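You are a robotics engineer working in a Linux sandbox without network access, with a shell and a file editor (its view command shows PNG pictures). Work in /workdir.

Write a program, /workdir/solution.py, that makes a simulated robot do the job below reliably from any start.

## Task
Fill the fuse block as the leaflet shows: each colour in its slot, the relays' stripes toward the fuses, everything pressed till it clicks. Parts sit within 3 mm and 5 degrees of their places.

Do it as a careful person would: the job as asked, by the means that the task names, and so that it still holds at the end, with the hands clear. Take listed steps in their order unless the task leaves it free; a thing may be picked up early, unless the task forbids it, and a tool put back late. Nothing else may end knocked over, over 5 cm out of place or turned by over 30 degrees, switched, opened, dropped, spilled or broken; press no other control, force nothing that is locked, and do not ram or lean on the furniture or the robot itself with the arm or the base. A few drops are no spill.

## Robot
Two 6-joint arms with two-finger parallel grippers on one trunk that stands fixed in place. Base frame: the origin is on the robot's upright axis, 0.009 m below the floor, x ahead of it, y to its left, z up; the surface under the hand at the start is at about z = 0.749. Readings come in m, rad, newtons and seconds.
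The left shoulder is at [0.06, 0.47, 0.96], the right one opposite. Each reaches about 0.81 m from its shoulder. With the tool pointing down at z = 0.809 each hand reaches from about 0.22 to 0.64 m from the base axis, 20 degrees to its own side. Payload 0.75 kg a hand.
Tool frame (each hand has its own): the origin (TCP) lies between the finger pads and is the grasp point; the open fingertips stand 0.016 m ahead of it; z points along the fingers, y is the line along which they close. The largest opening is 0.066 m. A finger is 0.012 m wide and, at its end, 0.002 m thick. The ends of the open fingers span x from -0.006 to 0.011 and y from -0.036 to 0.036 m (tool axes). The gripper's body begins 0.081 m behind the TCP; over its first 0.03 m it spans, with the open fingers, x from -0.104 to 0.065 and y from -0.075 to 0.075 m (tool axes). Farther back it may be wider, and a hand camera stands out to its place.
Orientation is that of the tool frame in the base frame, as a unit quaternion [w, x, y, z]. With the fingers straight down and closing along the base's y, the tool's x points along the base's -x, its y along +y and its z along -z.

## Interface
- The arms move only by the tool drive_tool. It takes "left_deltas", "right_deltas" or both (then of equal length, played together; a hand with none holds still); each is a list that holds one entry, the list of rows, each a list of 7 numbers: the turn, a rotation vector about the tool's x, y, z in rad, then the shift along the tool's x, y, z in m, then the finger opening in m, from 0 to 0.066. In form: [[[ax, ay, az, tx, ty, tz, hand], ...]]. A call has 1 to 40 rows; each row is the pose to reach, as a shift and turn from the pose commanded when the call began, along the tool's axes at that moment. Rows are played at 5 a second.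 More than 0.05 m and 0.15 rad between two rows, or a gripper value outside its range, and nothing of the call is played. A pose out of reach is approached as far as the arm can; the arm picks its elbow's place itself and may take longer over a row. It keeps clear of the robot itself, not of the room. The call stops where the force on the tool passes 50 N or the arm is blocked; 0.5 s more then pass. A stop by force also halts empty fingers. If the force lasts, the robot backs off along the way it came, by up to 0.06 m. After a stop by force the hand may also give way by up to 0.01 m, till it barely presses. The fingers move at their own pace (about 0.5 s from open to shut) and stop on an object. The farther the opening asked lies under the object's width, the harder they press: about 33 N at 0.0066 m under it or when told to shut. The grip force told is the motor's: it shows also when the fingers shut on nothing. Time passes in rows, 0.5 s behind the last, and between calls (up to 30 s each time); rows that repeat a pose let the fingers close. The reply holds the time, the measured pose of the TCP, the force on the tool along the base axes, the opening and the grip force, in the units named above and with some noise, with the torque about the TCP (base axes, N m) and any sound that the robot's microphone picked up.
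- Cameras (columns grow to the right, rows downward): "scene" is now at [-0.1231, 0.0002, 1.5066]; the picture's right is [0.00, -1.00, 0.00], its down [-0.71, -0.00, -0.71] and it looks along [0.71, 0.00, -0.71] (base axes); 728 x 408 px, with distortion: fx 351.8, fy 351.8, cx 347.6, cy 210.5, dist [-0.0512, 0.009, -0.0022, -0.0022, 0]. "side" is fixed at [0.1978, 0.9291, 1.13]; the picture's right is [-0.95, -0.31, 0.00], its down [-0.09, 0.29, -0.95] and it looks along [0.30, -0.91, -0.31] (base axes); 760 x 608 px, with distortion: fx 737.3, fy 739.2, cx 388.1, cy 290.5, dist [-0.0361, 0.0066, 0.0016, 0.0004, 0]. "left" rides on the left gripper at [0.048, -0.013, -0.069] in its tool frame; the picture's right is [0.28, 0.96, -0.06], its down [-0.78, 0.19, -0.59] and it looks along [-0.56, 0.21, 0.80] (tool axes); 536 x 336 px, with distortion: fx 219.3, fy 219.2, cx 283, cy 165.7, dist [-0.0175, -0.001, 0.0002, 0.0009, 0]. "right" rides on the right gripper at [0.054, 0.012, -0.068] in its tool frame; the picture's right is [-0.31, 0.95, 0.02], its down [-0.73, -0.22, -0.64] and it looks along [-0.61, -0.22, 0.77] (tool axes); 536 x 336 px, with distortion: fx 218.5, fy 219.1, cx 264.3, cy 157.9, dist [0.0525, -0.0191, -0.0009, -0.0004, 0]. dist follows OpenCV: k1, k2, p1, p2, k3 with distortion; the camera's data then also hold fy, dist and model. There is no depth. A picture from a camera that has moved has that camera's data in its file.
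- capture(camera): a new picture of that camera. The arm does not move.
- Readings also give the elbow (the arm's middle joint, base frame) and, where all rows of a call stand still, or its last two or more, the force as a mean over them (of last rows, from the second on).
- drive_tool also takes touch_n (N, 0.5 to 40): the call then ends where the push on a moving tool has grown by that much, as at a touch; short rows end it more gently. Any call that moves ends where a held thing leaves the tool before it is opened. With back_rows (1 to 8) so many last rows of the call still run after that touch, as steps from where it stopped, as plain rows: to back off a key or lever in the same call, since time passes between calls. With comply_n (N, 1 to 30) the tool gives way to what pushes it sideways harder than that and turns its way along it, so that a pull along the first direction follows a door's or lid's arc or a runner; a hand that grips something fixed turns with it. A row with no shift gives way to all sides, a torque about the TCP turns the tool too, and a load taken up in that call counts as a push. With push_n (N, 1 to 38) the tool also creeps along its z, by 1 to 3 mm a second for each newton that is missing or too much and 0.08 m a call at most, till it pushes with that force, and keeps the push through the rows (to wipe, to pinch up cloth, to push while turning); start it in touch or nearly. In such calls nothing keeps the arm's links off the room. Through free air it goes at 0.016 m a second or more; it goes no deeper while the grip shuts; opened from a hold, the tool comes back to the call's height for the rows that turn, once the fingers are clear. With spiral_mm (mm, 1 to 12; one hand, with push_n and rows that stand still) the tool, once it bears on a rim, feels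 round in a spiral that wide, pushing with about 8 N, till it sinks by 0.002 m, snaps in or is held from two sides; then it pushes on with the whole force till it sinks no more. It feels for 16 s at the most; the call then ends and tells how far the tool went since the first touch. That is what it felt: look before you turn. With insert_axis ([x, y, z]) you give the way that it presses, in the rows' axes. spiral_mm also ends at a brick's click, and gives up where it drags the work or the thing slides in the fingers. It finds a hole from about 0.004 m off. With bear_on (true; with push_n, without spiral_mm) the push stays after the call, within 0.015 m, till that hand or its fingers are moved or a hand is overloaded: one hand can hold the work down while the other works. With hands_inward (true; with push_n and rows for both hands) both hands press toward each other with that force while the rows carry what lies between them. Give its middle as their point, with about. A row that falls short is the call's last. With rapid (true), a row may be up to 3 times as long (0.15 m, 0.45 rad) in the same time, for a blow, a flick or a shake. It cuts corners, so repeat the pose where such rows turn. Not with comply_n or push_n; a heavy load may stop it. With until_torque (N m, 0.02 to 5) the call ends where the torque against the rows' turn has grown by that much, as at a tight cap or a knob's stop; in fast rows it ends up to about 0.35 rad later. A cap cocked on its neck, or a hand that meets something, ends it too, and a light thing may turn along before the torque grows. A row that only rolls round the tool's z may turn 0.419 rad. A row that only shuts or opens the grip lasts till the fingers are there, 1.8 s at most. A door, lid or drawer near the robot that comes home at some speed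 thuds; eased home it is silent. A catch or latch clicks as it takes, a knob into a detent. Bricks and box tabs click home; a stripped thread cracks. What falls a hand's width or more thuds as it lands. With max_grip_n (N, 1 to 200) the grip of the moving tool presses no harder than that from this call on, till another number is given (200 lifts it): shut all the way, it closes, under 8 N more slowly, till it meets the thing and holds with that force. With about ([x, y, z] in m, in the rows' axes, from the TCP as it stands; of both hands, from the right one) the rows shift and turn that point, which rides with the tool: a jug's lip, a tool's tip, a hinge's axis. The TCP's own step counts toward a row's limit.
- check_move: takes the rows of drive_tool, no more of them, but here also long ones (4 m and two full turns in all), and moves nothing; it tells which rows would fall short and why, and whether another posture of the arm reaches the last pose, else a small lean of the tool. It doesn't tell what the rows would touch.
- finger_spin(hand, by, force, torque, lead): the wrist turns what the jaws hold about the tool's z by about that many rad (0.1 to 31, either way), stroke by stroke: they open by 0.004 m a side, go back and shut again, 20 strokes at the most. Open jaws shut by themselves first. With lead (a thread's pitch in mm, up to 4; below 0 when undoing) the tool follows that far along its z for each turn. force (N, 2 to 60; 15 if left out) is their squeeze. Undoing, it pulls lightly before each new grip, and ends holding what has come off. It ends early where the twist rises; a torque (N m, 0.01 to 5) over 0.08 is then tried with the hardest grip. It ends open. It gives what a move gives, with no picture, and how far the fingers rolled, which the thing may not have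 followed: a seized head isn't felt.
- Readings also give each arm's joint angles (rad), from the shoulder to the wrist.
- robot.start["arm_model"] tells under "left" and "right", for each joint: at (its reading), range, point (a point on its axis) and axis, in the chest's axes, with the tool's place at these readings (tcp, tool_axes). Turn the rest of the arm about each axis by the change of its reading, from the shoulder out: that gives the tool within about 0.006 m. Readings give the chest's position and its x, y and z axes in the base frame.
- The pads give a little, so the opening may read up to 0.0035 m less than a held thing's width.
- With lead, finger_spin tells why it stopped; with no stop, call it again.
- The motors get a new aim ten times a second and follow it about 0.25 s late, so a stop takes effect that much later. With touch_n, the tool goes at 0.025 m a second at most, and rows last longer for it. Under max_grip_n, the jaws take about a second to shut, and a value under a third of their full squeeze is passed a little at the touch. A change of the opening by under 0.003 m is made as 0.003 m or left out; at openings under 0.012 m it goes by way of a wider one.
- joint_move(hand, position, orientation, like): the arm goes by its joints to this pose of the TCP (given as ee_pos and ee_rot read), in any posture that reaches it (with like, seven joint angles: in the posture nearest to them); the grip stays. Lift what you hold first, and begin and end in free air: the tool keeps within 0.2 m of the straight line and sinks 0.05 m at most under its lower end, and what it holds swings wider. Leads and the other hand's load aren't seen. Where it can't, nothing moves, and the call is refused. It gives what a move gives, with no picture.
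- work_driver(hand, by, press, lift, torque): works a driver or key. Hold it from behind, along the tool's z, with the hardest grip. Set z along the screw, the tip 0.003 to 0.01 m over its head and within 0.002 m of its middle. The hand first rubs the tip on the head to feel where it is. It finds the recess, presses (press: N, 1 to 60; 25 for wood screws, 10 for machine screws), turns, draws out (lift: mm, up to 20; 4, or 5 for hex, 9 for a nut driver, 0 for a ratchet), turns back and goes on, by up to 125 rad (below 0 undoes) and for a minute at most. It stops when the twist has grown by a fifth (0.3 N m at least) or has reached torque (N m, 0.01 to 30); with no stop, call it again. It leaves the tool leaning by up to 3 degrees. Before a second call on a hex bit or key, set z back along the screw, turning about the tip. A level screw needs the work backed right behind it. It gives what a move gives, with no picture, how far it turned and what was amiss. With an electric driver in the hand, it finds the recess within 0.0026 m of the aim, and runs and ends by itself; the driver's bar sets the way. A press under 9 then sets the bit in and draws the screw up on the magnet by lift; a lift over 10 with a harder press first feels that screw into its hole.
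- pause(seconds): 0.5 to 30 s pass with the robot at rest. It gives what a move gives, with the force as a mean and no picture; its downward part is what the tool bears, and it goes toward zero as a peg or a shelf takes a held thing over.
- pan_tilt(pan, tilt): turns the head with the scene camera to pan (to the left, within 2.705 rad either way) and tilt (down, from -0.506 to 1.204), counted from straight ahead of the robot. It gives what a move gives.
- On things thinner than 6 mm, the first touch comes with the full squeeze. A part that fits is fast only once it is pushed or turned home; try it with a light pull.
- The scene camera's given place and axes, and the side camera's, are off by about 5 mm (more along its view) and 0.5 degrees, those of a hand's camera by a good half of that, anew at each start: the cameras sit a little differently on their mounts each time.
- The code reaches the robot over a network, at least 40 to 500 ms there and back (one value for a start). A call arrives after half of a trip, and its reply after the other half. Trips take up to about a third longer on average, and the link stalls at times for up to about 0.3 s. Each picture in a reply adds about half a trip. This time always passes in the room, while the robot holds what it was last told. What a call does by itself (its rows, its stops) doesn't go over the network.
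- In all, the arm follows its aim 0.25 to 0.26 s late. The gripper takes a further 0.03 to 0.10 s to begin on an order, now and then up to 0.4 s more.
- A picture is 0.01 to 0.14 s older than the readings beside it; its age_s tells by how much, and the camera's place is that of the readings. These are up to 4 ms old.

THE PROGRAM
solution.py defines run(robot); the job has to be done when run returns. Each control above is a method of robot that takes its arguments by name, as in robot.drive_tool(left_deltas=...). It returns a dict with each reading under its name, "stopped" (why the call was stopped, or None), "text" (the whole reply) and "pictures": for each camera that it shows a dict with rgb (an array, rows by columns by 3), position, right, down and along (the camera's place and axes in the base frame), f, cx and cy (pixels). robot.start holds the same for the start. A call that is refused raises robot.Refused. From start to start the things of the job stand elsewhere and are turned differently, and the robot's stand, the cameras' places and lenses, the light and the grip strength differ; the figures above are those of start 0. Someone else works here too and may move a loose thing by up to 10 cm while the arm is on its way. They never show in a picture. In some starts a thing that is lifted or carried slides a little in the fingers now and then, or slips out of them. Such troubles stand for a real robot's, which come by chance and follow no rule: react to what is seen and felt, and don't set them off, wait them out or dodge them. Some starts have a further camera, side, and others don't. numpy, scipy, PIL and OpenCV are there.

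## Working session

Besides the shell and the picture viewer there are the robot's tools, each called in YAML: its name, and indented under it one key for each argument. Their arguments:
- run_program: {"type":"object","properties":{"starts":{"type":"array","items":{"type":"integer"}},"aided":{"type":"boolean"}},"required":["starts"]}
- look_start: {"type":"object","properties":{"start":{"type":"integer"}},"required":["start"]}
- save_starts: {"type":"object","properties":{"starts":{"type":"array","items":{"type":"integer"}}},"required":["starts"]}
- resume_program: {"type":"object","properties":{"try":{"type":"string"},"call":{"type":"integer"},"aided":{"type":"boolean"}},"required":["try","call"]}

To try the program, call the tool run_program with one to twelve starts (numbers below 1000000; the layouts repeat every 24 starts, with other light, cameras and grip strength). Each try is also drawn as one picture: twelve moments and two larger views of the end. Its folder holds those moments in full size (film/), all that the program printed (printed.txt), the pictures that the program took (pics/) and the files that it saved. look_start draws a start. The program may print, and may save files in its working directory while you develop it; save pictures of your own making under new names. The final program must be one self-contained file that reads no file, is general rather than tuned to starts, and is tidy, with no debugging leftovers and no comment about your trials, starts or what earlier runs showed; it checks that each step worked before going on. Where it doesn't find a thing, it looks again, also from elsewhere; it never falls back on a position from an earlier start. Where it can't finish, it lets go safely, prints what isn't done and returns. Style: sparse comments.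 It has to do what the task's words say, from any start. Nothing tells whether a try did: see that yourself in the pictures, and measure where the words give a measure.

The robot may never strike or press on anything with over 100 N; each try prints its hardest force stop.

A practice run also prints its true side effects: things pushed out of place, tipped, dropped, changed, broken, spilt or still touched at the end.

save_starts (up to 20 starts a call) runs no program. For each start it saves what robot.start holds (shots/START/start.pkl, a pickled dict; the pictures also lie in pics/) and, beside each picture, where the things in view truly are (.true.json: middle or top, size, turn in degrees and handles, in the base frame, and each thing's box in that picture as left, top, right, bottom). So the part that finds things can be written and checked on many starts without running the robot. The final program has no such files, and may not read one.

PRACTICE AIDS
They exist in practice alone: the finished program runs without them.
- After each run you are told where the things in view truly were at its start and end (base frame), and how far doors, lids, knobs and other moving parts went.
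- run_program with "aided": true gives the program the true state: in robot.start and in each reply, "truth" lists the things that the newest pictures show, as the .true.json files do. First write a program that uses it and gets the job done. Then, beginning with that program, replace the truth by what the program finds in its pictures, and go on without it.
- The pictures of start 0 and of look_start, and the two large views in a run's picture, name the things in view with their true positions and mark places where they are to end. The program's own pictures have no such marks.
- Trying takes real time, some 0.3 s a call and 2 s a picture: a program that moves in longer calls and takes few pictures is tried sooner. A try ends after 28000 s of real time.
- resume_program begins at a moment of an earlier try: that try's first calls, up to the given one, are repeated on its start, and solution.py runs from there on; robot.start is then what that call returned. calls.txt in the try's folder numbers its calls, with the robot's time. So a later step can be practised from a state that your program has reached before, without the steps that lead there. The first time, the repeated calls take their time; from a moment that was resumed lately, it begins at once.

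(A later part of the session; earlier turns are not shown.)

View /workdir/v/a.png

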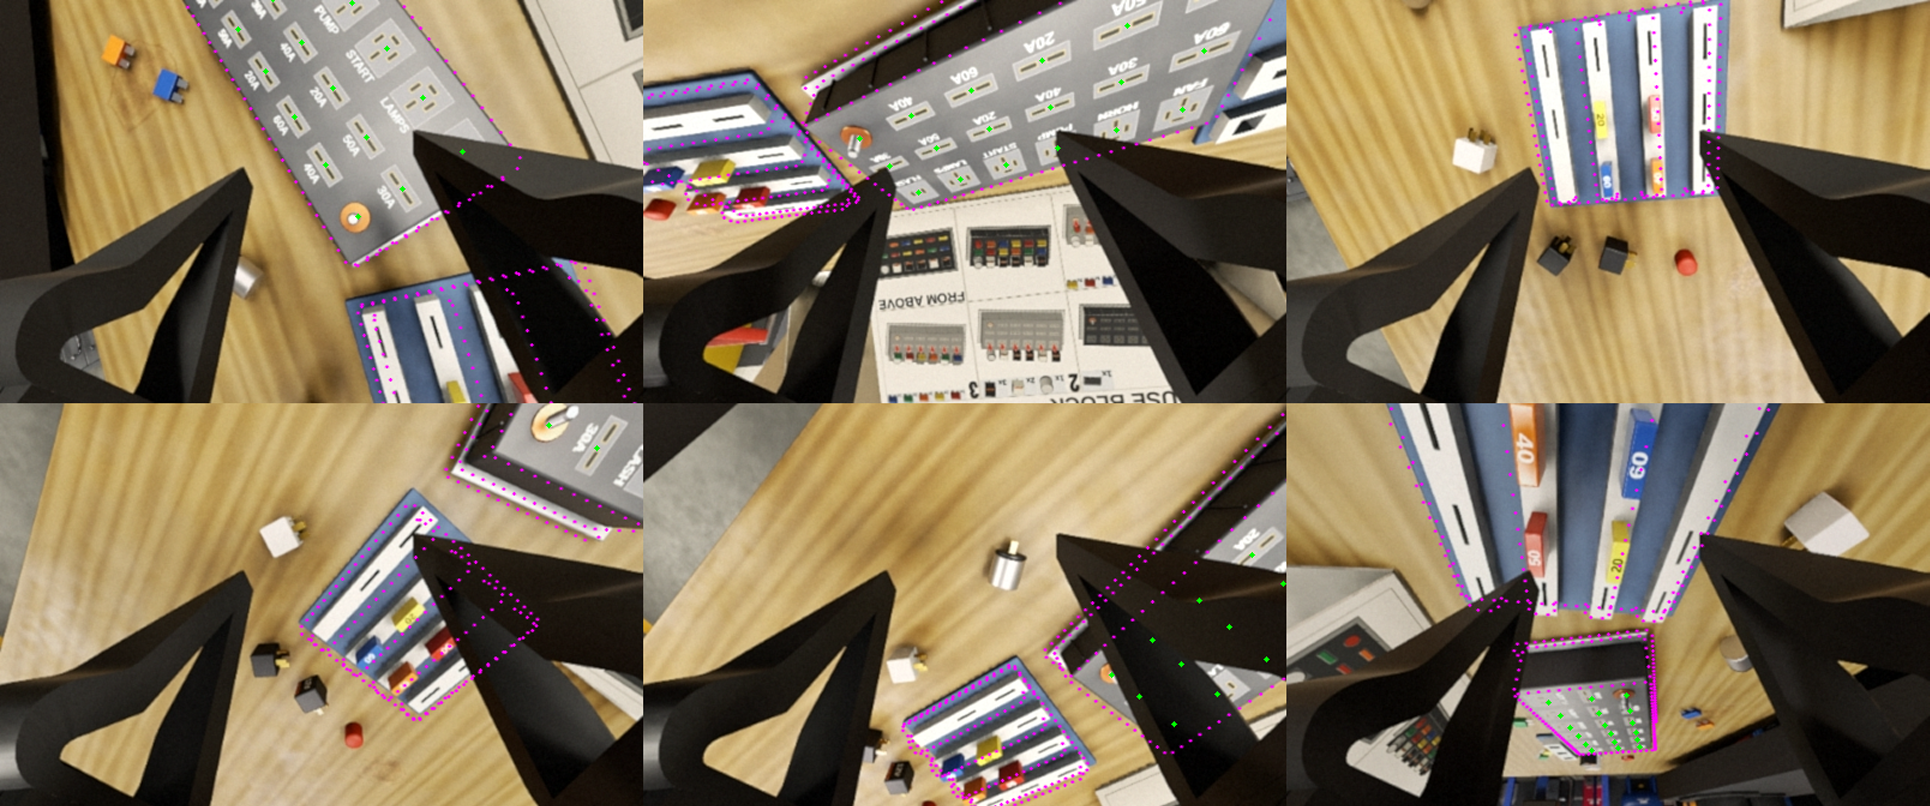

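```bash
cd /workdir && ls && wc -l src/*.py && cat src/10_geometry.py src/15_shapes.py
```

```text
cache
lib.py
lib0.py
mont.py
obs.pkl
obs2.pkl
old
pics
runs
shots
solution.py
src
st.py
start0
state0.py
t1.py
t2.py
t3.py
t4.py
t5.py
t6.py
t7.py
t8.py
tv.py
v
x1.py
x2.py
xh.py
  210 src/10_geometry.py
  154 src/15_shapes.py
  206 src/20_arm.py
  123 src/30_block.py
  223 src/40_rig.py
   35 src/50_trays.py
  218 src/55_parts.py
   43 src/dbg.py
 1212 total
"""Fills the fuse block as its leaflet shows."""
import copy
import functools
import itertools

import cv2
import numpy as np
from numpy.linalg import inv
from PIL import Image, ImageDraw, ImageFont
from scipy import ndimage
from scipy.optimize import least_squares, linear_sum_assignment
from scipy.spatial import ConvexHull
from scipy.spatial.transform import Rotation

UP = np.array([0., 0., 1.])
DEG = np.pi / 180
MM = 0.001
AREA = np.array([[0.18, -0.66], [0.84, 0.66]])


# ---------------------------------------------------------------- geometry

def spin(axis, angle):
    i, j = (axis + 1) % 3, (axis + 2) % 3
    R = np.zeros(np.shape(angle) + (3, 3))
    R[..., axis, axis] = 1
    R[..., i, i] = R[..., j, j] = np.cos(angle)
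    R[..., j, i], R[..., i, j] = np.sin(angle), -np.sin(angle)
    return R


rot_x, rot_y, rot_z = (functools.partial(spin, axis) for axis in range(3))


def rot(vector):
    return cv2.Rodrigues(np.array(vector, float))[0]


def turn_of(R):
    return Rotation.from_matrix(R).as_rotvec()


def pose(R=np.eye(3), p=(0, 0, 0)):
    T = np.zeros(np.broadcast_shapes(np.shape(R)[:-2], np.shape(p)[:-1]) + (4, 4))
    T[..., :3, :3], T[..., :3, 3], T[..., 3, 3] = R, p, 1
    return T


def nudge(x):
    return pose(rot(x[3:6]), x[:3])


def gap(A, B):
    """The nudge that takes pose A to pose B."""
    D = inv(A) @ B
    return np.r_[D[:3, 3], turn_of(D[:3, :3])]


def shifted(T, by):
    return pose(T[..., :3, :3], T[..., :3, 3] + by)


def apply(T, points):
    offset = T[..., :3, 3] if np.ndim(points) == 1 else T[..., None, :3, 3]
    return np.asarray(points) @ T[..., :3, :3].swapaxes(-1, -2) + offset


def norm(v):
    return np.linalg.norm(v, axis=-1)


def unit(v):
    return v / (norm(v)[..., None] + 1e-12)


def wrap(a):
    return (a + np.pi) % (2 * np.pi) - np.pi


def heading(v):
    return np.arctan2(v[..., 1], v[..., 0])


def ramp(x, low, high):
    return np.clip((x - low) / (high - low), 0, 1)


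def grid(*axes):
    return np.stack(np.meshgrid(*axes, indexing="ij"), -1).reshape(-1, len(axes))


def box(centre, half):
    return grid((-1, 1), (-1, 1), (-1, 1)) * half + centre


def jacobian(f, n, step=1e-5):
    f0 = f(np.zeros(n))
    return f0, np.stack([(f(e) - f0) / step for e in np.eye(n) * step], -1)


class View:
    """A picture with its camera's lens and pose."""
    _rays = {}

    def __init__(self, picture):
        self.rgb = np.ascontiguousarray(picture["rgb"])
        self.size = self.rgb.shape[:2]
        self.f = np.array([picture["f"], picture.get("fy", picture["f"])])
        self.c = np.array([picture["cx"], picture["cy"]]) - 0.5
        self.dist = np.array(picture.get("dist", np.zeros(5)), float)
        u, _, v = np.linalg.svd(np.array([picture["right"], picture["down"], picture["along"]]).T)
        self.given = pose(u @ v, picture["position"])
        self.T = self.given
        self.hidden = np.zeros(self.size, np.uint8)
        self.grey, self.paints = np.full(3, 128.), None

    def project(self, points, T=None):
        T = self.T if T is None else T
        c = (np.asarray(points) - T[:3, 3]) @ T[:3, :3]
        z = np.maximum(c[..., 2], 2e-3)
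        x, y = c[..., 0] / z, c[..., 1] / z
        k1, k2, p1, p2 = self.dist[:4]
        r = np.minimum(x * x + y * y, 3.5)
        xs, ys = np.clip(x, -2, 2), np.clip(y, -2, 2)
        g = 1 + k1 * r + k2 * r * r
        return np.stack([x * g + 2 * p1 * xs * ys + p2 * (r + 2 * xs * xs),
                         y * g + p1 * (r + 2 * ys * ys) + 2 * p2 * xs * ys], -1) * self.f + self.c

    def ray(self, pixels):
        """Directions in the camera's axes."""
        n = (np.asarray(pixels, float) - self.c) / self.f
        n = cv2.undistortPointsIter(n.reshape(-1, 1, 2), np.eye(3), self.dist, None, None,
                                    (3, 20, 1e-8)).reshape(n.shape)
        return np.concatenate([n, np.ones(n.shape[:-1] + (1,))], -1)

    def fine_rays(self):
        key = (*self.f, *self.c)
        if key not in self._rays:
            v, u = (np.mgrid[:2 * self.size[0], :2 * self.size[1]] - 0.5) / 2
            self._rays[key] = self.ray(np.stack([u, v], -1)).astype(np.float32)
        return self._rays[key]

    def at_height(self, pixels, z):
        d = self.ray(pixels) @ self.T[:3, :3].T
        return self.T[:3, 3] + d * ((z - self.T[2, 3]) / d[..., 2:])

    def cover(self, mask, points, T=None, value=1):
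        """Paints the outline of a convex body."""
        T = self.T if T is None else T
        if ((points - T[:3, 3]) @ T[:3, 2]).max() > 0.005:
            hull = cv2.convexHull(np.clip(self.project(points, T), -3e4, 3e4).astype(np.float32))
            cv2.fillConvexPoly(mask, np.round(hull * 8).astype(np.int32), value, shift=3)

    def shows(self, pixels):
        return sample(self.hidden, pixels, 1, cv2.INTER_NEAREST) == 0

    def depth(self, points):
        return (points - self.T[:3, 3]) @ self.T[:3, 2]

    def placed(self, T):
        view = copy.copy(self)
        view.T = T
        return view

    def around(self, point, half=0.05):
        """The part of the picture round a point."""
        reach = 1.3 * half * self.f[0] / max(self.depth(point), 0.04)
        (u0, v0), (u1, v1) = np.clip(np.clip(self.project(point), 0, self.size[::-1]) + [[-reach], [reach]], 0, None).astype(int)
        view = copy.copy(self)
        for name in ("rgb", "hidden", "lab", "hsv", "paints"):
            setattr(view, name, getattr(self, name)[v0:v1, u0:u1].copy())
        view.size, view.c = view.rgb.shape[:2], self.c - [u0, v0]
        vars(view).pop("edges", None)
        return view

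    def hsv(self):
        """Hue (degrees), saturation and brightness, all against the block's grey."""
        balanced = cv2.GaussianBlur(self.rgb.astype(np.float32), (0, 0), 0.7) / self.grey
        return cv2.cvtColor(np.minimum(balanced, 255 / self.grey.max()).astype(np.float32), cv2.COLOR_RGB2HSV)

    def lab(self):
        soft = cv2.GaussianBlur(self.rgb.astype(np.float32) / 255, (0, 0), 0.6)
        return cv2.cvtColor(soft, cv2.COLOR_RGB2Lab)

    def edges(self):
        """How near each pixel is to an edge, for each of eight directions."""
        gx, gy = (cv2.Sobel(self.lab, cv2.CV_32F, *d, scale=1 / 8) for d in ((1, 0), (0, 1)))
        angles = np.arange(8, dtype=np.float32) * np.pi / 8
        slopes = [norm(gx * np.cos(a) + gy * np.sin(a)) for a in angles]
        maps = []
        for i, (a, s) in enumerate(zip(angles, slopes)):
            near = [cv2.warpAffine(s, np.float32([[1, 0, k * np.cos(a)], [0, 1, k * np.sin(a)]]), self.size[::-1])
                    for k in (-1, 1, -3, 3)]
            crest = (s >= near[0]) & (s >= near[1]) & (s > 2 * slopes[i - 4]) & (self.hidden == 0)
            strength = ramp(s - np.minimum(near[2], near[3]), 0.7, 3) * crest
            maps.append(np.minimum(1, 3.8 * cv2.GaussianBlur(strength, (0, 0), 1.5)))
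        return (np.where(self.hidden, 0.3, maps) * 255).astype(np.uint8)


def sample(image, pixels, outside=None, mode=cv2.INTER_LINEAR):
    pixels = np.asarray(pixels, np.float32)
    flat = pixels.reshape(-1, 2)
    n = len(flat)
    rows = np.pad(flat, ((0, -n % 256), (0, 0))).reshape(-1, 256, 2)
    border = cv2.BORDER_REPLICATE if outside is None else cv2.BORDER_CONSTANT
    out = cv2.remap(image, rows, None, mode, borderMode=border, borderValue=outside or 0)
    return out.reshape((-1,) + image.shape[2:])[:n].reshape(pixels.shape[:-1] + image.shape[2:])


# ---------------------------------------------------------------- fitting shapes to pictures

class Shape:
    """Convex solids, as points along their edges; the first solid may hide the others."""

    def __init__(self, solids, spacing):
        self.solids = solids
        self.corners = np.concatenate(solids)
        self.planes = np.unique(ConvexHull(solids[0]).equations.round(6), axis=0)
        rows = []
        for k, corners in enumerate(solids):
            hull = ConvexHull(corners)
            for f, g in ((f, g) for f, others in enumerate(hull.neighbors) for g in others if f < g):
                normals = hull.equations[[f, g], :3]
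                if normals[0] @ normals[1] < 0.9999:
                    a, b = corners[np.intersect1d(hull.simplices[f], hull.simplices[g])]
                    n = round(norm(b - a) / spacing)
                    rows += [(a + (b - a) * (i + 0.5) / n, unit(b - a), normals, k) for i in range(n)]
        self.points, self.along, self.normals, self.solid = (np.array(column) for column in zip(*rows))
        self.sharp = (self.normals[:, 0] * self.normals[:, 1]).sum(1) < 0.8

    def weights(self, eye):
        """How well each edge point shows from these places in the shape's frame."""
        sight = unit(eye[..., None, :] - self.points)
        facing = np.einsum("...ni,nji->...nj", sight, self.normals)
        least = facing.min(-1)
        weight = np.where(least <= 0, facing.max(-1) > 0, 0.4 * self.sharp * ramp(least, 0.15, 0.4) * (self.solid == 0))
        rest = self.solid > 0
        speed = sight[..., rest, :] @ self.planes[:, :3].T + 1e-12
        time = -(self.points[rest] @ self.planes[:, :3].T + self.planes[:, 3] - 0.0003) / speed
        enter, leave = np.where(speed < 0, time, 0).max(-1, initial=0), np.where(speed > 0, time, 9).min(-1, initial=9)
        weight[..., rest] *= enter > leave
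        return weight

    def boxes(self, T):
        return [(T @ pose(p=(s.max(0) + s.min(0)) / 2), np.ptp(s, axis=0) / 2) for s in self.solids]


def slab(x, y, z):
    """A box from its limits in millimetres; a single number stands for limits to both sides."""
    return grid(*((-a, a) if np.isscalar(a) else a for a in (x, y, z))) * MM


def drum(radius, z, sides=24):
    a, z = grid(np.arange(sides) * 2 * np.pi / sides, z).T
    return np.c_[radius * np.cos(a), radius * np.sin(a), z] * MM


def in_sight(points, eye, boxes):
    clear = np.ones(np.broadcast_shapes(np.shape(points), np.shape(eye))[:-1], bool)
    for T, half in boxes:
        a = (points - T[:3, 3]) @ T[:3, :3]
        d = (eye - points) @ T[:3, :3] + 1e-12
        near, far = (-np.sign(d) * half - a) / d, (np.sign(d) * half - a) / d
        clear &= np.maximum(near.max(-1), 0.002 / norm(d)) > np.minimum(far.min(-1), 1)
    return clear


def outline(shape, view, T):
    """The edge points' pixels, normals and weights in a picture."""
    pixels = view.project(apply(T, shape.points))
    along = view.project(apply(T, shape.points + shape.along * MM)) - pixels
    length = norm(along) * view.depth(T[..., None, :3, 3]) / view.f[0] / MM
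    return pixels, unit(along[..., ::-1] * [1, -1]), shape.weights(apply(inv(T), view.T[:3, 3])) * np.clip(length, 0, 1)


def rate(shape, views, poses, shifts=np.zeros((1, 3))):
    """How much of the outline lies near edges, for each pose and each small shift of it."""
    total = 0
    for view in views:
        pixels, normals, weight = outline(shape, view, poses)
        keep = np.arange(len(poses))[:, None], np.argsort(-weight, 1)[:, :max(1, (weight > 0.2).sum(1).max())]
        pixels, normals, weight = pixels[keep].astype(np.float32), normals[keep], weight[keep].astype(np.float32)
        centre = poses[:, None, :3, 3]
        moves = (view.project(centre + shifts) - view.project(centre) + 0.5).astype(np.float32)
        h, w = view.size
        u, v = (np.clip(pixels[:, None, :, i] + moves[:, :, None, i], 0, n - 1).astype(np.int32) for i, n in enumerate((w, h)))
        layer = np.round(heading(normals) * 8 / np.pi).astype(np.int32) % 8
        near = view.edges.ravel()[(layer[:, None] * h + v) * w + u]
        total = total + (near @ weight[..., None])[..., 0] / (weight.sum(1, keepdims=True) + 1)
    return total / 255 / len(views)


def find_edges(view, pixels, normals, reach):
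    """How far along its normal each point's edge lies, and how clear it is."""
    steps = np.arange(-reach - 3, reach + 3.1, 0.5)
    across = pixels[:, None] + normals[:, None] * steps[:, None]
    aside = normals[:, None, ::-1] * [1, -1]
    colour = sample(view.lab, np.array([across - aside, across, across + aside])).mean(0)
    slope = norm(colour[:, 2:] - colour[:, :-2])
    left, s, right = slope[:, 4:-6], slope[:, 5:-5], slope[:, 6:-4]
    height = (s - np.minimum(slope[:, :-10], slope[:, 10:])) * (s >= left) * (s >= right)
    steps = steps[6:-6]
    best = np.arange(len(pixels)), (np.sqrt(np.clip(height, 0, 12)) * np.exp(-0.7 * (steps / reach) ** 2)).argmax(1)
    between = (right - left)[best] / np.maximum((2 * s - left - right)[best], 1e-3) / 4
    return steps[best[1]] + np.clip(between, -0.25, 0.25), ramp(height[best], 0.6, 2.5)


def refine(shape, views, T, spread, prior=None, boxes=(), reaches=(4, 3, 2, 2), play=0.0007):
    """Pulls a pose onto the edges in the pictures; returns it with the share of its outline that was found."""
    prior = T if prior is None else prior
    slips = np.zeros((len(views), 2))
    scales = np.array([v.f[0] / max(v.depth(T[:3, 3]), 0.02) for v in views])
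    stiffness = np.r_[spread, np.repeat(play * scales, 2)] ** -2.0
    clear = [in_sight(apply(T, shape.points), v.T[:3, 3], boxes) for v in views]
    for reach in reaches:
        A = np.diag(stiffness)
        b = stiffness * np.r_[prior[:3, 3] - T[:3, 3], turn_of(prior[:3, :3] @ T[:3, :3].T), -slips.ravel()]
        found, total = 0, 3
        for k, view in enumerate(views):
            pixels, normals, weight = outline(shape, view, T)
            use = (weight > 0.1) & clear[k] & view.shows(pixels)
            if not use.any():
                continue
            normals, weight, points = normals[use], weight[use], apply(T, shape.points[use])
            miss, strength = find_edges(view, pixels[use] + slips[k], normals, reach)
            c = (points - view.T[:3, 3]) @ view.T[:3, :3]
            pull = np.c_[normals, -(normals * c[:, :2]).sum(1) / c[:, 2]] @ view.T[:3, :3].T * view.f[0] / c[:, 2:]
            J = np.zeros((len(points), len(b)))
            J[:, :6], J[:, 6 + 2 * k:8 + 2 * k] = np.c_[pull, np.cross(points - T[:3, 3], pull)], normals
            trust = weight * strength / (1 + (miss / (0.35 * reach)) ** 2) / 0.5 ** 2
            A, b = A + J.T * trust @ J, b + J.T @ (trust * miss)
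            found, total = found + weight * strength @ np.exp(-0.5 * miss ** 2), total + weight.sum()
        x = np.linalg.solve(A, b)
        T, slips = pose(rot(x[3:6]) @ T[:3, :3], T[:3, 3] + x[:3]), slips + x[6:].reshape(-1, 2)
    return T, found / total


def find_pattern(image, pattern, turns):
    """Where and at which turn a pattern correlates best with an image: score, pixel, turn."""
    n = int(norm(np.array(pattern.shape))) | 1
    image = cv2.copyMakeBorder(image, *[n // 2] * 4, cv2.BORDER_CONSTANT)
    centre = (np.array(pattern.shape[::-1]) - 1) / 2
    results = []
    for turn in turns:
        R = rot_z(turn)[:2, :2]
        turned = cv2.warpAffine(pattern, np.c_[R, n // 2 - R @ centre], (n, n))
        _, score, _, pixel = cv2.minMaxLoc(cv2.matchTemplate(image, turned, cv2.TM_CCORR))
        results.append((score, pixel, turn))
    return max(results)


def ground_points(z, step):
    xs, ys = (np.arange(a, b, step) for a, b in AREA.T)
    return grid([z], ys, xs)[:, ::-1].reshape(len(ys), len(xs), 3)


def ground_plan(view, image, z, step):
    """An image of a view, redrawn on a level over the work area, and where that is seen."""
    points = ground_points(z, step)
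    pixels = view.project(points)
    return sample(image, pixels), view.shows(pixels) & (view.depth(points) > 0.02)
```

```bash
cd /workdir && cat src/20_arm.py src/30_block.py
```

```text
# ---------------------------------------------------------------- the arms

UPPER_ARM, FOREARM, HAND = np.hypot(0.3, 0.05955), 0.3, 0.1997
ELBOW_BEND = np.arctan2(0.05955, 0.3)
TOOL_AXES = np.array([[0, 0, 1.], [0, 1, 0], [-1, 0, 0]])
JOINTS = [0, 1, 3, 4, 5, 6]
TICK = 2 * np.pi / 4096
OPEN = 0.066
# Spread of an arm's unknown errors: joint zeros, camera mount, base, elbow axis, wrist axis.
ARM_SPREAD = np.r_[[0.014] * 3, [0.04] * 3, [0.003] * 3, [0.005] * 3,
                   [0.0025] * 3, [0.003] * 2, [0.002] * 4]
SAG = np.array([0, 2.0, 2.0, 8, 7, 0]) * 1e-3
STICK = np.array([5, 4.9, 5.5, 4.5, 3.8, 5.5]) * 1e-3
STICK_PER_LOAD = np.array([0, 0.9, 0.9, 0, 0, 0]) * 1e-3
# A finger's sections: z, least and most x, inner and outer y.
FINGER = np.array([(16, -5, 6, 0, 1), (-23, -17, 19, 3, 21), (-45, -26, 27, 4, 28), (-81, -24, 24, 5, 28)]) * MM


def finger_points(depths, across=2):
    sections = np.array([np.interp(depths, FINGER[::-1, 0], column) for column in FINGER[::-1].T]).T
    return np.concatenate([grid(np.linspace(a, b, across), (c, d), [z]) for z, a, b, c, d in sections])


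FINGER_BALLS = np.r_[np.insert(finger_points(np.arange(16, -9, -4) * MM, 3), 3, 0, 1),
                     np.insert(finger_points(np.array([-15, -23, -33, -45, -60]) * MM, 4), 3, 0.002, 1)]
HAND_BALLS = np.r_[grid((-17, 8), np.linspace(-66, 66, 9), [-91], [15]), grid([-101], (-18, 0, 18), [-97], [5]),
                   grid([-109], (-18, 18), [-117], [5]), grid((-85, -50, -12), [0], [-118], [25]),
                   [(30, 0, -88, 12), (0, 0, -160, 40)]] * MM


class Trouble(Exception):
    """A step did not work."""


class Arm:
    """Kinematics and motion; makes up for the joints' sag and friction."""

    def __init__(self, robot, name):
        self.robot, self.name = robot, name
        self.side = -1 if name == "left" else 1
        model = robot.start["arm_model"][name]
        self.shoulder = np.array(model["point"][1]) + robot.start["chest position"]
        self.low, self.high = np.array(model["range"])[JOINTS].T
        self.error = np.zeros(len(ARM_SPREAD))
        self.way = np.zeros(6)
        self.grip, self.parked = OPEN, False
        self.read(robot.start)
        self.aim, self.in_step = self.q, False
        self.mount = inv(self.nominal(self.q)) @ View(robot.start["pictures"][name]).given

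    def chain(self, q, error=np.zeros(len(ARM_SPREAD))):
        """The joints' points and axes, and the tool's pose."""
        s, o, q = self.side, self.shoulder + error[12:15], np.moveaxis(q + error[:6], -1, 0)
        base = rot([*error[15:17], 0]) @ rot_z(s * q[0])
        elbow = o + (base @ rot_y(q[1] + ELBOW_BEND))[..., 2] * UPPER_ARM * (1 + error[19])
        fore = base @ rot_y(q[1] + q[2] - np.pi / 2) @ rot_z(error[17])
        wrist = elbow + fore[..., 0] * FOREARM * (1 + error[20])
        rolled = fore @ rot_x(s * q[3]) @ rot_z(error[18])
        hand = rolled @ rot_y(q[4]) @ rot_x(s * q[5])
        axes = s * UP, base[..., 1], base[..., 1], s * fore[..., 0], rolled[..., 1], s * hand[..., 0]
        return (o, o, elbow, wrist, wrist, wrist), axes, pose(hand @ TOOL_AXES, wrist + hand[..., 0] * HAND)

    def nominal(self, q):
        return self.chain(q)[2]

    def tool(self, q=None, error=None):
        return self.chain(self.q if q is None else q, self.error if error is None else error)[2]

    def eye(self, error=None):
        """The camera's pose in the tool frame."""
        return self.mount @ nudge((self.error if error is None else error)[6:12])

    def rates(self, q, point=None):
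        """Speed of a point on the tool, and the tool's spin, for each joint."""
        points, axes, tool = map(np.array, self.chain(q))
        return np.r_[np.cross(axes, (tool[:3, 3] if point is None else point) - points).T, axes.T]

    def load(self, q):
        """Gravity's torque on the joints."""
        p, axes, tool = map(np.array, self.chain(q))
        torque = np.zeros(6)
        for mass, centre, n in ((1.156, p[1] + 0.68 * (p[2] - p[1]), 2), (1.42, p[2] + 0.6 * (p[3] - p[2]), 3),
                                (0.8, p[3] + 0.095 * tool[:3, 2] - 0.019 * tool[:3, 0], 6)):
            lever = centre - p[:n]
            torque[:n] += 9.81 * mass * (lever[:, 0] * axes[:n, 1] - lever[:, 1] * axes[:n, 0])
        return torque

    def _inverse(self, T):
        w = T[..., :3, 3] - T[..., :3, 2] * HAND - self.shoulder
        a, b = UPPER_ARM, FOREARM
        d = np.clip(norm(w), 0.05, a + b - 1e-6)
        q1 = np.arctan2(norm(w[..., :2]), w[..., 2]) - np.arccos((a * a + d * d - b * b) / (2 * a * d)) - ELBOW_BEND
        q2 = np.pi - np.arccos((a * a + b * b - d * d) / (2 * a * b)) + ELBOW_BEND
        M = rot_y(np.pi / 2 - q1 - q2) @ rot_z(-heading(w)) @ T[..., :3, :3] @ TOOL_AXES.T
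        return np.stack([self.side * heading(w), q1, q2, self.side * np.arctan2(M[..., 1, 0], -M[..., 2, 0]),
                         np.arccos(np.clip(M[..., 0, 0], -1, 1)), self.side * np.arctan2(M[..., 0, 1], M[..., 0, 2])], -1)

    def slack(self, q):
        """How far a posture is from the joints' ends, a straight elbow and a straight wrist (rad)."""
        ends = np.minimum(q - self.low, self.high - q).min(-1)
        return np.minimum(ends, np.minimum((q[..., 2] - ELBOW_BEND - 0.1) / 4, (q[..., 4] - 0.1) / 2))

    def solve(self, T, rounds=2):
        """The joint readings at which the tool truly is at T; they have no slack if it can't get there."""
        aim = shifted(T, -self.error[12:15])
        for _ in range(rounds):
            aim = aim @ inv(self.tool(self._inverse(aim) - self.error[:6])) @ T
        return self._inverse(aim) - self.error[:6]

    def body(self, q, opening, held=()):
        """Balls that make up the hand, what it holds and the forearm: centres and radii."""
        points, _, tool = self.chain(q, self.error)
        finger = FINGER_BALLS + [0, opening / 2, 0, 0]
        lens = [[*apply(self.eye(), [0, 0, -0.008]), 0.016]]
        balls = np.concatenate([finger, finger * [1, -1, 1, 1], HAND_BALLS, lens, np.pad(np.reshape(held, (-1, 3)), ((0, 0), (0, 1)))])
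        fore = points[3][..., None, :] + (points[2] - points[3])[..., None, :] * np.linspace(0, 0.75, 6)[:, None]
        return np.concatenate([apply(tool, balls[:, :3]), fore], -2), np.r_[balls[:, 3], [0.04] * 6]

    def read(self, reply):
        n = self.name
        q = np.array(reply[n + "_joint angles"])[JOINTS]
        J = self.rates(q)[:3]
        miss = reply[n + "_ee_pos"] - self.nominal(q)[:3, 3]
        self.q = q + J.T @ np.linalg.solve(J @ J.T + 0.05 * np.eye(3), miss)
        self.width = reply[n + "_gripper_width"]

    def command(self, q, way=0):
        """What to ask of the motors so that joints moving this way come to rest at q."""
        load = self.load(q)
        return q - SAG * load + way * (STICK + STICK_PER_LOAD * abs(load))

    def restart(self, q):
        """A joint move, after which the commanded posture is known exactly."""
        q = self.command(q)
        T = self.nominal(q)
        x, y, z, w = Rotation.from_matrix(T[:3, :3]).as_quat().tolist()
        try:
            self.read(self.robot.joint_move(hand=self.name, position=T[:3, 3].tolist(), orientation=[w, x, y, z],
                                            like=np.insert(q, 2, 0).tolist()))
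        except self.robot.Refused:
            return
        self.aim, self.way, self.in_step = q, np.zeros(6), True

    def send(self, aims, **options):
        """Plays commanded postures; returns the reply."""
        for i in range(0, len(aims), 40):
            start = self.nominal(self.aim)
            poses = [self.nominal(q) for q in aims[i:i + 40]]
            steps = np.array([gap(a, b) for a, b in zip([start] + poses, poses)])
            if norm(steps[:, :3]).max() > 0.048 or norm(steps[:, 3:]).max() > 0.14:
                options["rapid"] = True
            rows = [np.roll(gap(start, T), 3).tolist() + [float(self.grip)] for T in poses]
            self.reply = self.robot.drive_tool(**{self.name + "_deltas": [rows]}, **options)
            self.read(self.reply)
            self.aim = aims[i:i + 40][-1]
            if self.reply["stopped"] or "now the measured" in self.reply["text"]:
                self.aim, self.in_step = self.q, False
                break
        return self.reply

    def follow(self, path, **options):
        aims, q = [], self.q
        for target in path:
            moved = abs(target - q) > 0.55 * TICK
            self.way = np.where(moved, np.sign(target - q), self.way * 0.6)
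            q = np.where(moved, target, q)
            aims.append(self.command(target, self.way))
        return self.send(aims, **options)

    def line(self, T, step=0.012, **options):
        """Moves the tool straight to T."""
        start = self.tool()
        x = gap(start, T)
        n = int(np.ceil(max(norm(x[:3]), norm(x[3:]) * 0.15) / step * 1.5)) + 1
        path = self.solve(np.array([start @ nudge(x * np.sin(np.pi / 2 * (i + 1) / n)) for i in range(n)]))
        if self.slack(path[-1]) < 0 or abs(path[-1] - self.q).max() > 2:
            raise Trouble("out of reach")
        return self.follow(path, **options)

    def swing(self, postures, pace=1.0):
        """Moves by the joints through these postures."""
        knots = np.array([self.q] + list(postures))
        cost = [max(abs(b - a).max() / 0.3, norm(self.rates(a)[3:] @ (b - a)) / 0.3, norm(self.rates(b)[3:] @ (b - a)) / 0.3,
                    norm(self.rates(a)[:3] @ (b - a)) / 0.07, norm(self.rates(b)[:3] @ (b - a)) / 0.07, 1e-6) / pace
                for a, b in zip(knots, knots[1:])]
        at = np.r_[0, np.cumsum(cost)]
        n = int(np.ceil(at[-1] + 2))
        speed = np.minimum(1, np.minimum(np.arange(1, n + 1) / 2, (np.arange(n, 0, -1) - 0.7) / 2.5))
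        times = np.cumsum(speed) / speed.sum() * at[-1]
        reply = self.follow(np.array([np.interp(times, at, k) for k in knots.T]).T)
        if reply["stopped"]:
            raise Trouble(reply["stopped"])
        if not self.in_step or abs(self.q - knots[-1]).max() > 0.15:
            self.restart(knots[-1])

    def jaws(self, opening, **options):
        self.grip = opening
        return self.send([self.aim], **options)


def tool_turn(direction, tilt, camera_on_top=True):
    """Fingers leaning from straight down toward a direction."""
    flip = np.diag([1., -1, -1]) if camera_on_top else np.diag([-1., 1, -1])
    return rot_z(direction) @ rot_y(-tilt) @ flip


# ---------------------------------------------------------------- the block

BLOCK_HEIGHT = 0.0515
BLOCK = Shape([slab(140.5, 67, (-51.5, 0)), slab(150, 75, (-51.5, -47))], 0.01)
SEATS = np.array([((c - 2.5) * 0.045, y, 0) for y in (0.0411, -0.0052, -0.0411) for c in range(6)])
LABELS = "FAN HORN PUMP START LAMPS FLASH 60A 30A 40A 20A 50A 30A 20A 50A 20A 60A 40A".split()
PRINT_STEP = 0.00025
PRINT_CORNER = np.array([-0.15, -0.075])


def draw_print():
    """The print on the block's top, and its patches (x, y, half width, half height)."""
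    X, Y = np.meshgrid(*(np.arange(c, -c, PRINT_STEP) for c in PRINT_CORNER))
    shade, patches = np.full(X.shape, 0.4, np.float32), []
    font = ImageFont.load_default(60)

    def paint(x, y, w, h, grey):
        a = np.clip((w / 2 - abs(X - x)) / PRINT_STEP + 0.5, 0, 1) * np.clip((h / 2 - abs(Y - y)) / PRINT_STEP + 0.5, 0, 1)
        shade[:] += a * (grey - shade)

    for i, ((x, y, _), label) in enumerate(zip(SEATS, LABELS)):
        w, h = (0.0313, 0.0313) if i < 6 else (0.0323, 0.0123)
        paint(x, y, w, h, 0.7)
        paint(x, y, w - 0.0012, h - 0.0012, 0.56)
        if i < 5:
            slots = [(0, 8.7, 7.2, 2.2), (-8.3, 1, 2.2, 7.2), (8.3, 1, 2.2, 7.2), (0, -7.9, 2.2, 7.2)]
        elif i == 5:
            slots = [(-5.9, 0, 2.2, 7.2), (5.9, 0, 2.2, 7.2)]
        else:
            slots = [(-7.9, 0, 9.4, 2.2), (7.9, 0, 9.4, 2.2)]
        for a, b, sw, sh in np.array(slots) / 1000:
            paint(x + a, y + b, sw + 0.002, sh + 0.002, 0.62)
            paint(x + a, y + b, sw, sh, 0.25)
        patches.append((x, y, w / 2 + 0.003, h / 2 + 0.0015))

        width = (0.0176, 0.0256, 0.026, 0.0292, 0.029, 0.0284, 0.0156)[min(i, 6)]
        centre = np.array([x - 0.0004 * (i > 5), y - h / 2 - 0.0055])
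        canvas = Image.new("L", (300, 90))
        ImageDraw.Draw(canvas).text((10, 5), label, 255, font, stroke_width=2)
        size = round(width / PRINT_STEP), round(0.0062 / PRINT_STEP)
        word = cv2.resize(np.array(canvas.crop(canvas.getbbox())), size, interpolation=cv2.INTER_AREA)[::-1]
        u, v = np.round((centre - PRINT_CORNER) / PRINT_STEP - (np.array(size) - 1) / 2).astype(int)
        shade[v:v + size[1], u:u + size[0]] += 0.42 / 255 * word
        patches.append((centre[0], centre[1] - 0.0003, width / 2 + 0.003, 0.0048))
    return shade, np.array(patches)


PRINT, PATCHES = draw_print()


def peak(score):
    """The highest point of a score map, between its cells, or None at its rim."""
    v, u = np.unravel_index(score.argmax(), score.shape)
    if not (0 < v < score.shape[0] - 1 and 0 < u < score.shape[1] - 1):
        return None
    n = score[v - 1:v + 2, u - 1:u + 2].astype(float)
    twist = (n[2, 2] + n[0, 0] - n[0, 2] - n[2, 0]) / 4
    curve = -np.array([[n[1, 0] + n[1, 2] - 2 * n[1, 1], twist], [twist, n[0, 1] + n[2, 1] - 2 * n[1, 1]]])
    if np.linalg.eigvalsh(curve)[0] < 1e-3:
        return None
    return np.array([u, v]) + np.clip(np.linalg.solve(curve, [n[1, 2] - n[1, 0], n[2, 1] - n[0, 1]]) / 2, -1, 1)


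def match_print(view, T, bodies, reach, least):
    """Finds the print's patches near where a camera at T (block frame) would see them."""
    d = view.fine_rays() @ T[:3, :3].T.astype(np.float32)
    where = (T[:2, 3] - PRINT_CORNER - T[2, 3] * d[..., :2] / np.minimum(d[..., 2:], -1e-3)) / PRINT_STEP
    soft = cv2.GaussianBlur(PRINT, (0, 0), max(0.5, T[2, 3] / view.f[0] / PRINT_STEP / 4))
    drawn = cv2.remap(soft, where.astype(np.float32), None, cv2.INTER_LINEAR, borderMode=cv2.BORDER_REPLICATE)
    drawn = cv2.GaussianBlur(cv2.resize(drawn, view.size[::-1], interpolation=cv2.INTER_AREA), (0, 0), 0.8)
    grey = cv2.GaussianBlur(view.rgb.astype(np.float32).mean(2), (0, 0), 0.5)
    grey = cv2.copyMakeBorder(grey, *[reach] * 4, cv2.BORDER_REPLICATE)
    hidden = view.hidden.copy()
    for body in bodies:
        view.cover(hidden, body, T)
    hidden[[0, -1]] = hidden[:, [0, -1]] = 1
    clear = 1 - cv2.dilate(hidden, np.ones((5, 5), np.uint8))
    found = []
    for x, y, a, b in PATCHES:
        corners = np.array([[x - a, y - b, 0], [x + a, y - b, 0], [x + a, y + b, 0], [x - a, y + b, 0]])
        if ((corners - T[:3, 3]) @ T[:3, 2]).min() < 0.01:
            continue
        mask = np.zeros(view.size, np.uint8)
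        view.cover(mask, corners, T)
        mask &= clear
        if cv2.countNonZero(mask) < max(40, 0.55 * cv2.contourArea(view.project(corners, T).astype(np.float32))):
            continue
        u, v, w, h = cv2.boundingRect(mask)
        score = cv2.matchTemplate(grey[v:v + h + 2 * reach, u:u + w + 2 * reach], drawn[v:v + h, u:u + w],
                                  cv2.TM_CCOEFF_NORMED, mask=mask[v:v + h, u:u + w].astype(np.float32))
        score = np.nan_to_num(score, posinf=0, neginf=0)
        score[score > 1.001] = 0
        best = peak(score)
        if best is not None and score.max() > least:
            found.append((x, y, 0, *(view.project([x, y, 0], T) + best - reach)))
    return np.array(found).reshape(-1, 5)


def track_block(view, guess, bodies=(), reaches=(20, 5, 3)):
    """The camera's pose in the block's frame, how sure it is, and the number of patches that agree."""
    T = guess
    for reach in reaches:
        found = match_print(view, T, bodies, reach, 0.6 if reach > 10 else 0.72)
        if reach > 10 and len(found):
            flow = found[:, 3:] - view.project(found[:, :3], T)
            alike = norm(flow[:, None] - flow) < 8
            found = found[alike[alike.sum(1).argmax()]]
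        if len(found) < 3:
            return None, None, 0

        def misses(x, T=T, found=found):
            return np.r_[(view.project(found[:, :3], T @ nudge(x)) - found[:, 3:]).ravel() / 0.25,
                         gap(guess, T @ nudge(x)) / ([0.03] * 3 + [0.1] * 3)]

        fit = least_squares(misses, np.zeros(6), loss="cauchy", f_scale=reach / 2, x_scale=[0.001] * 3 + [0.01] * 3)
        T = T @ nudge(fit.x)
    good = found[norm(view.project(found[:, :3], T) - found[:, 3:]) < 0.7]
    if len(good) < 3:
        return None, None, 0
    J = jacobian(lambda x: view.project(good[:, :3], T @ nudge(x)).ravel() / 0.25, 6)[1]
    return T, np.linalg.inv(J.T @ J + np.eye(6)), len(good)
```

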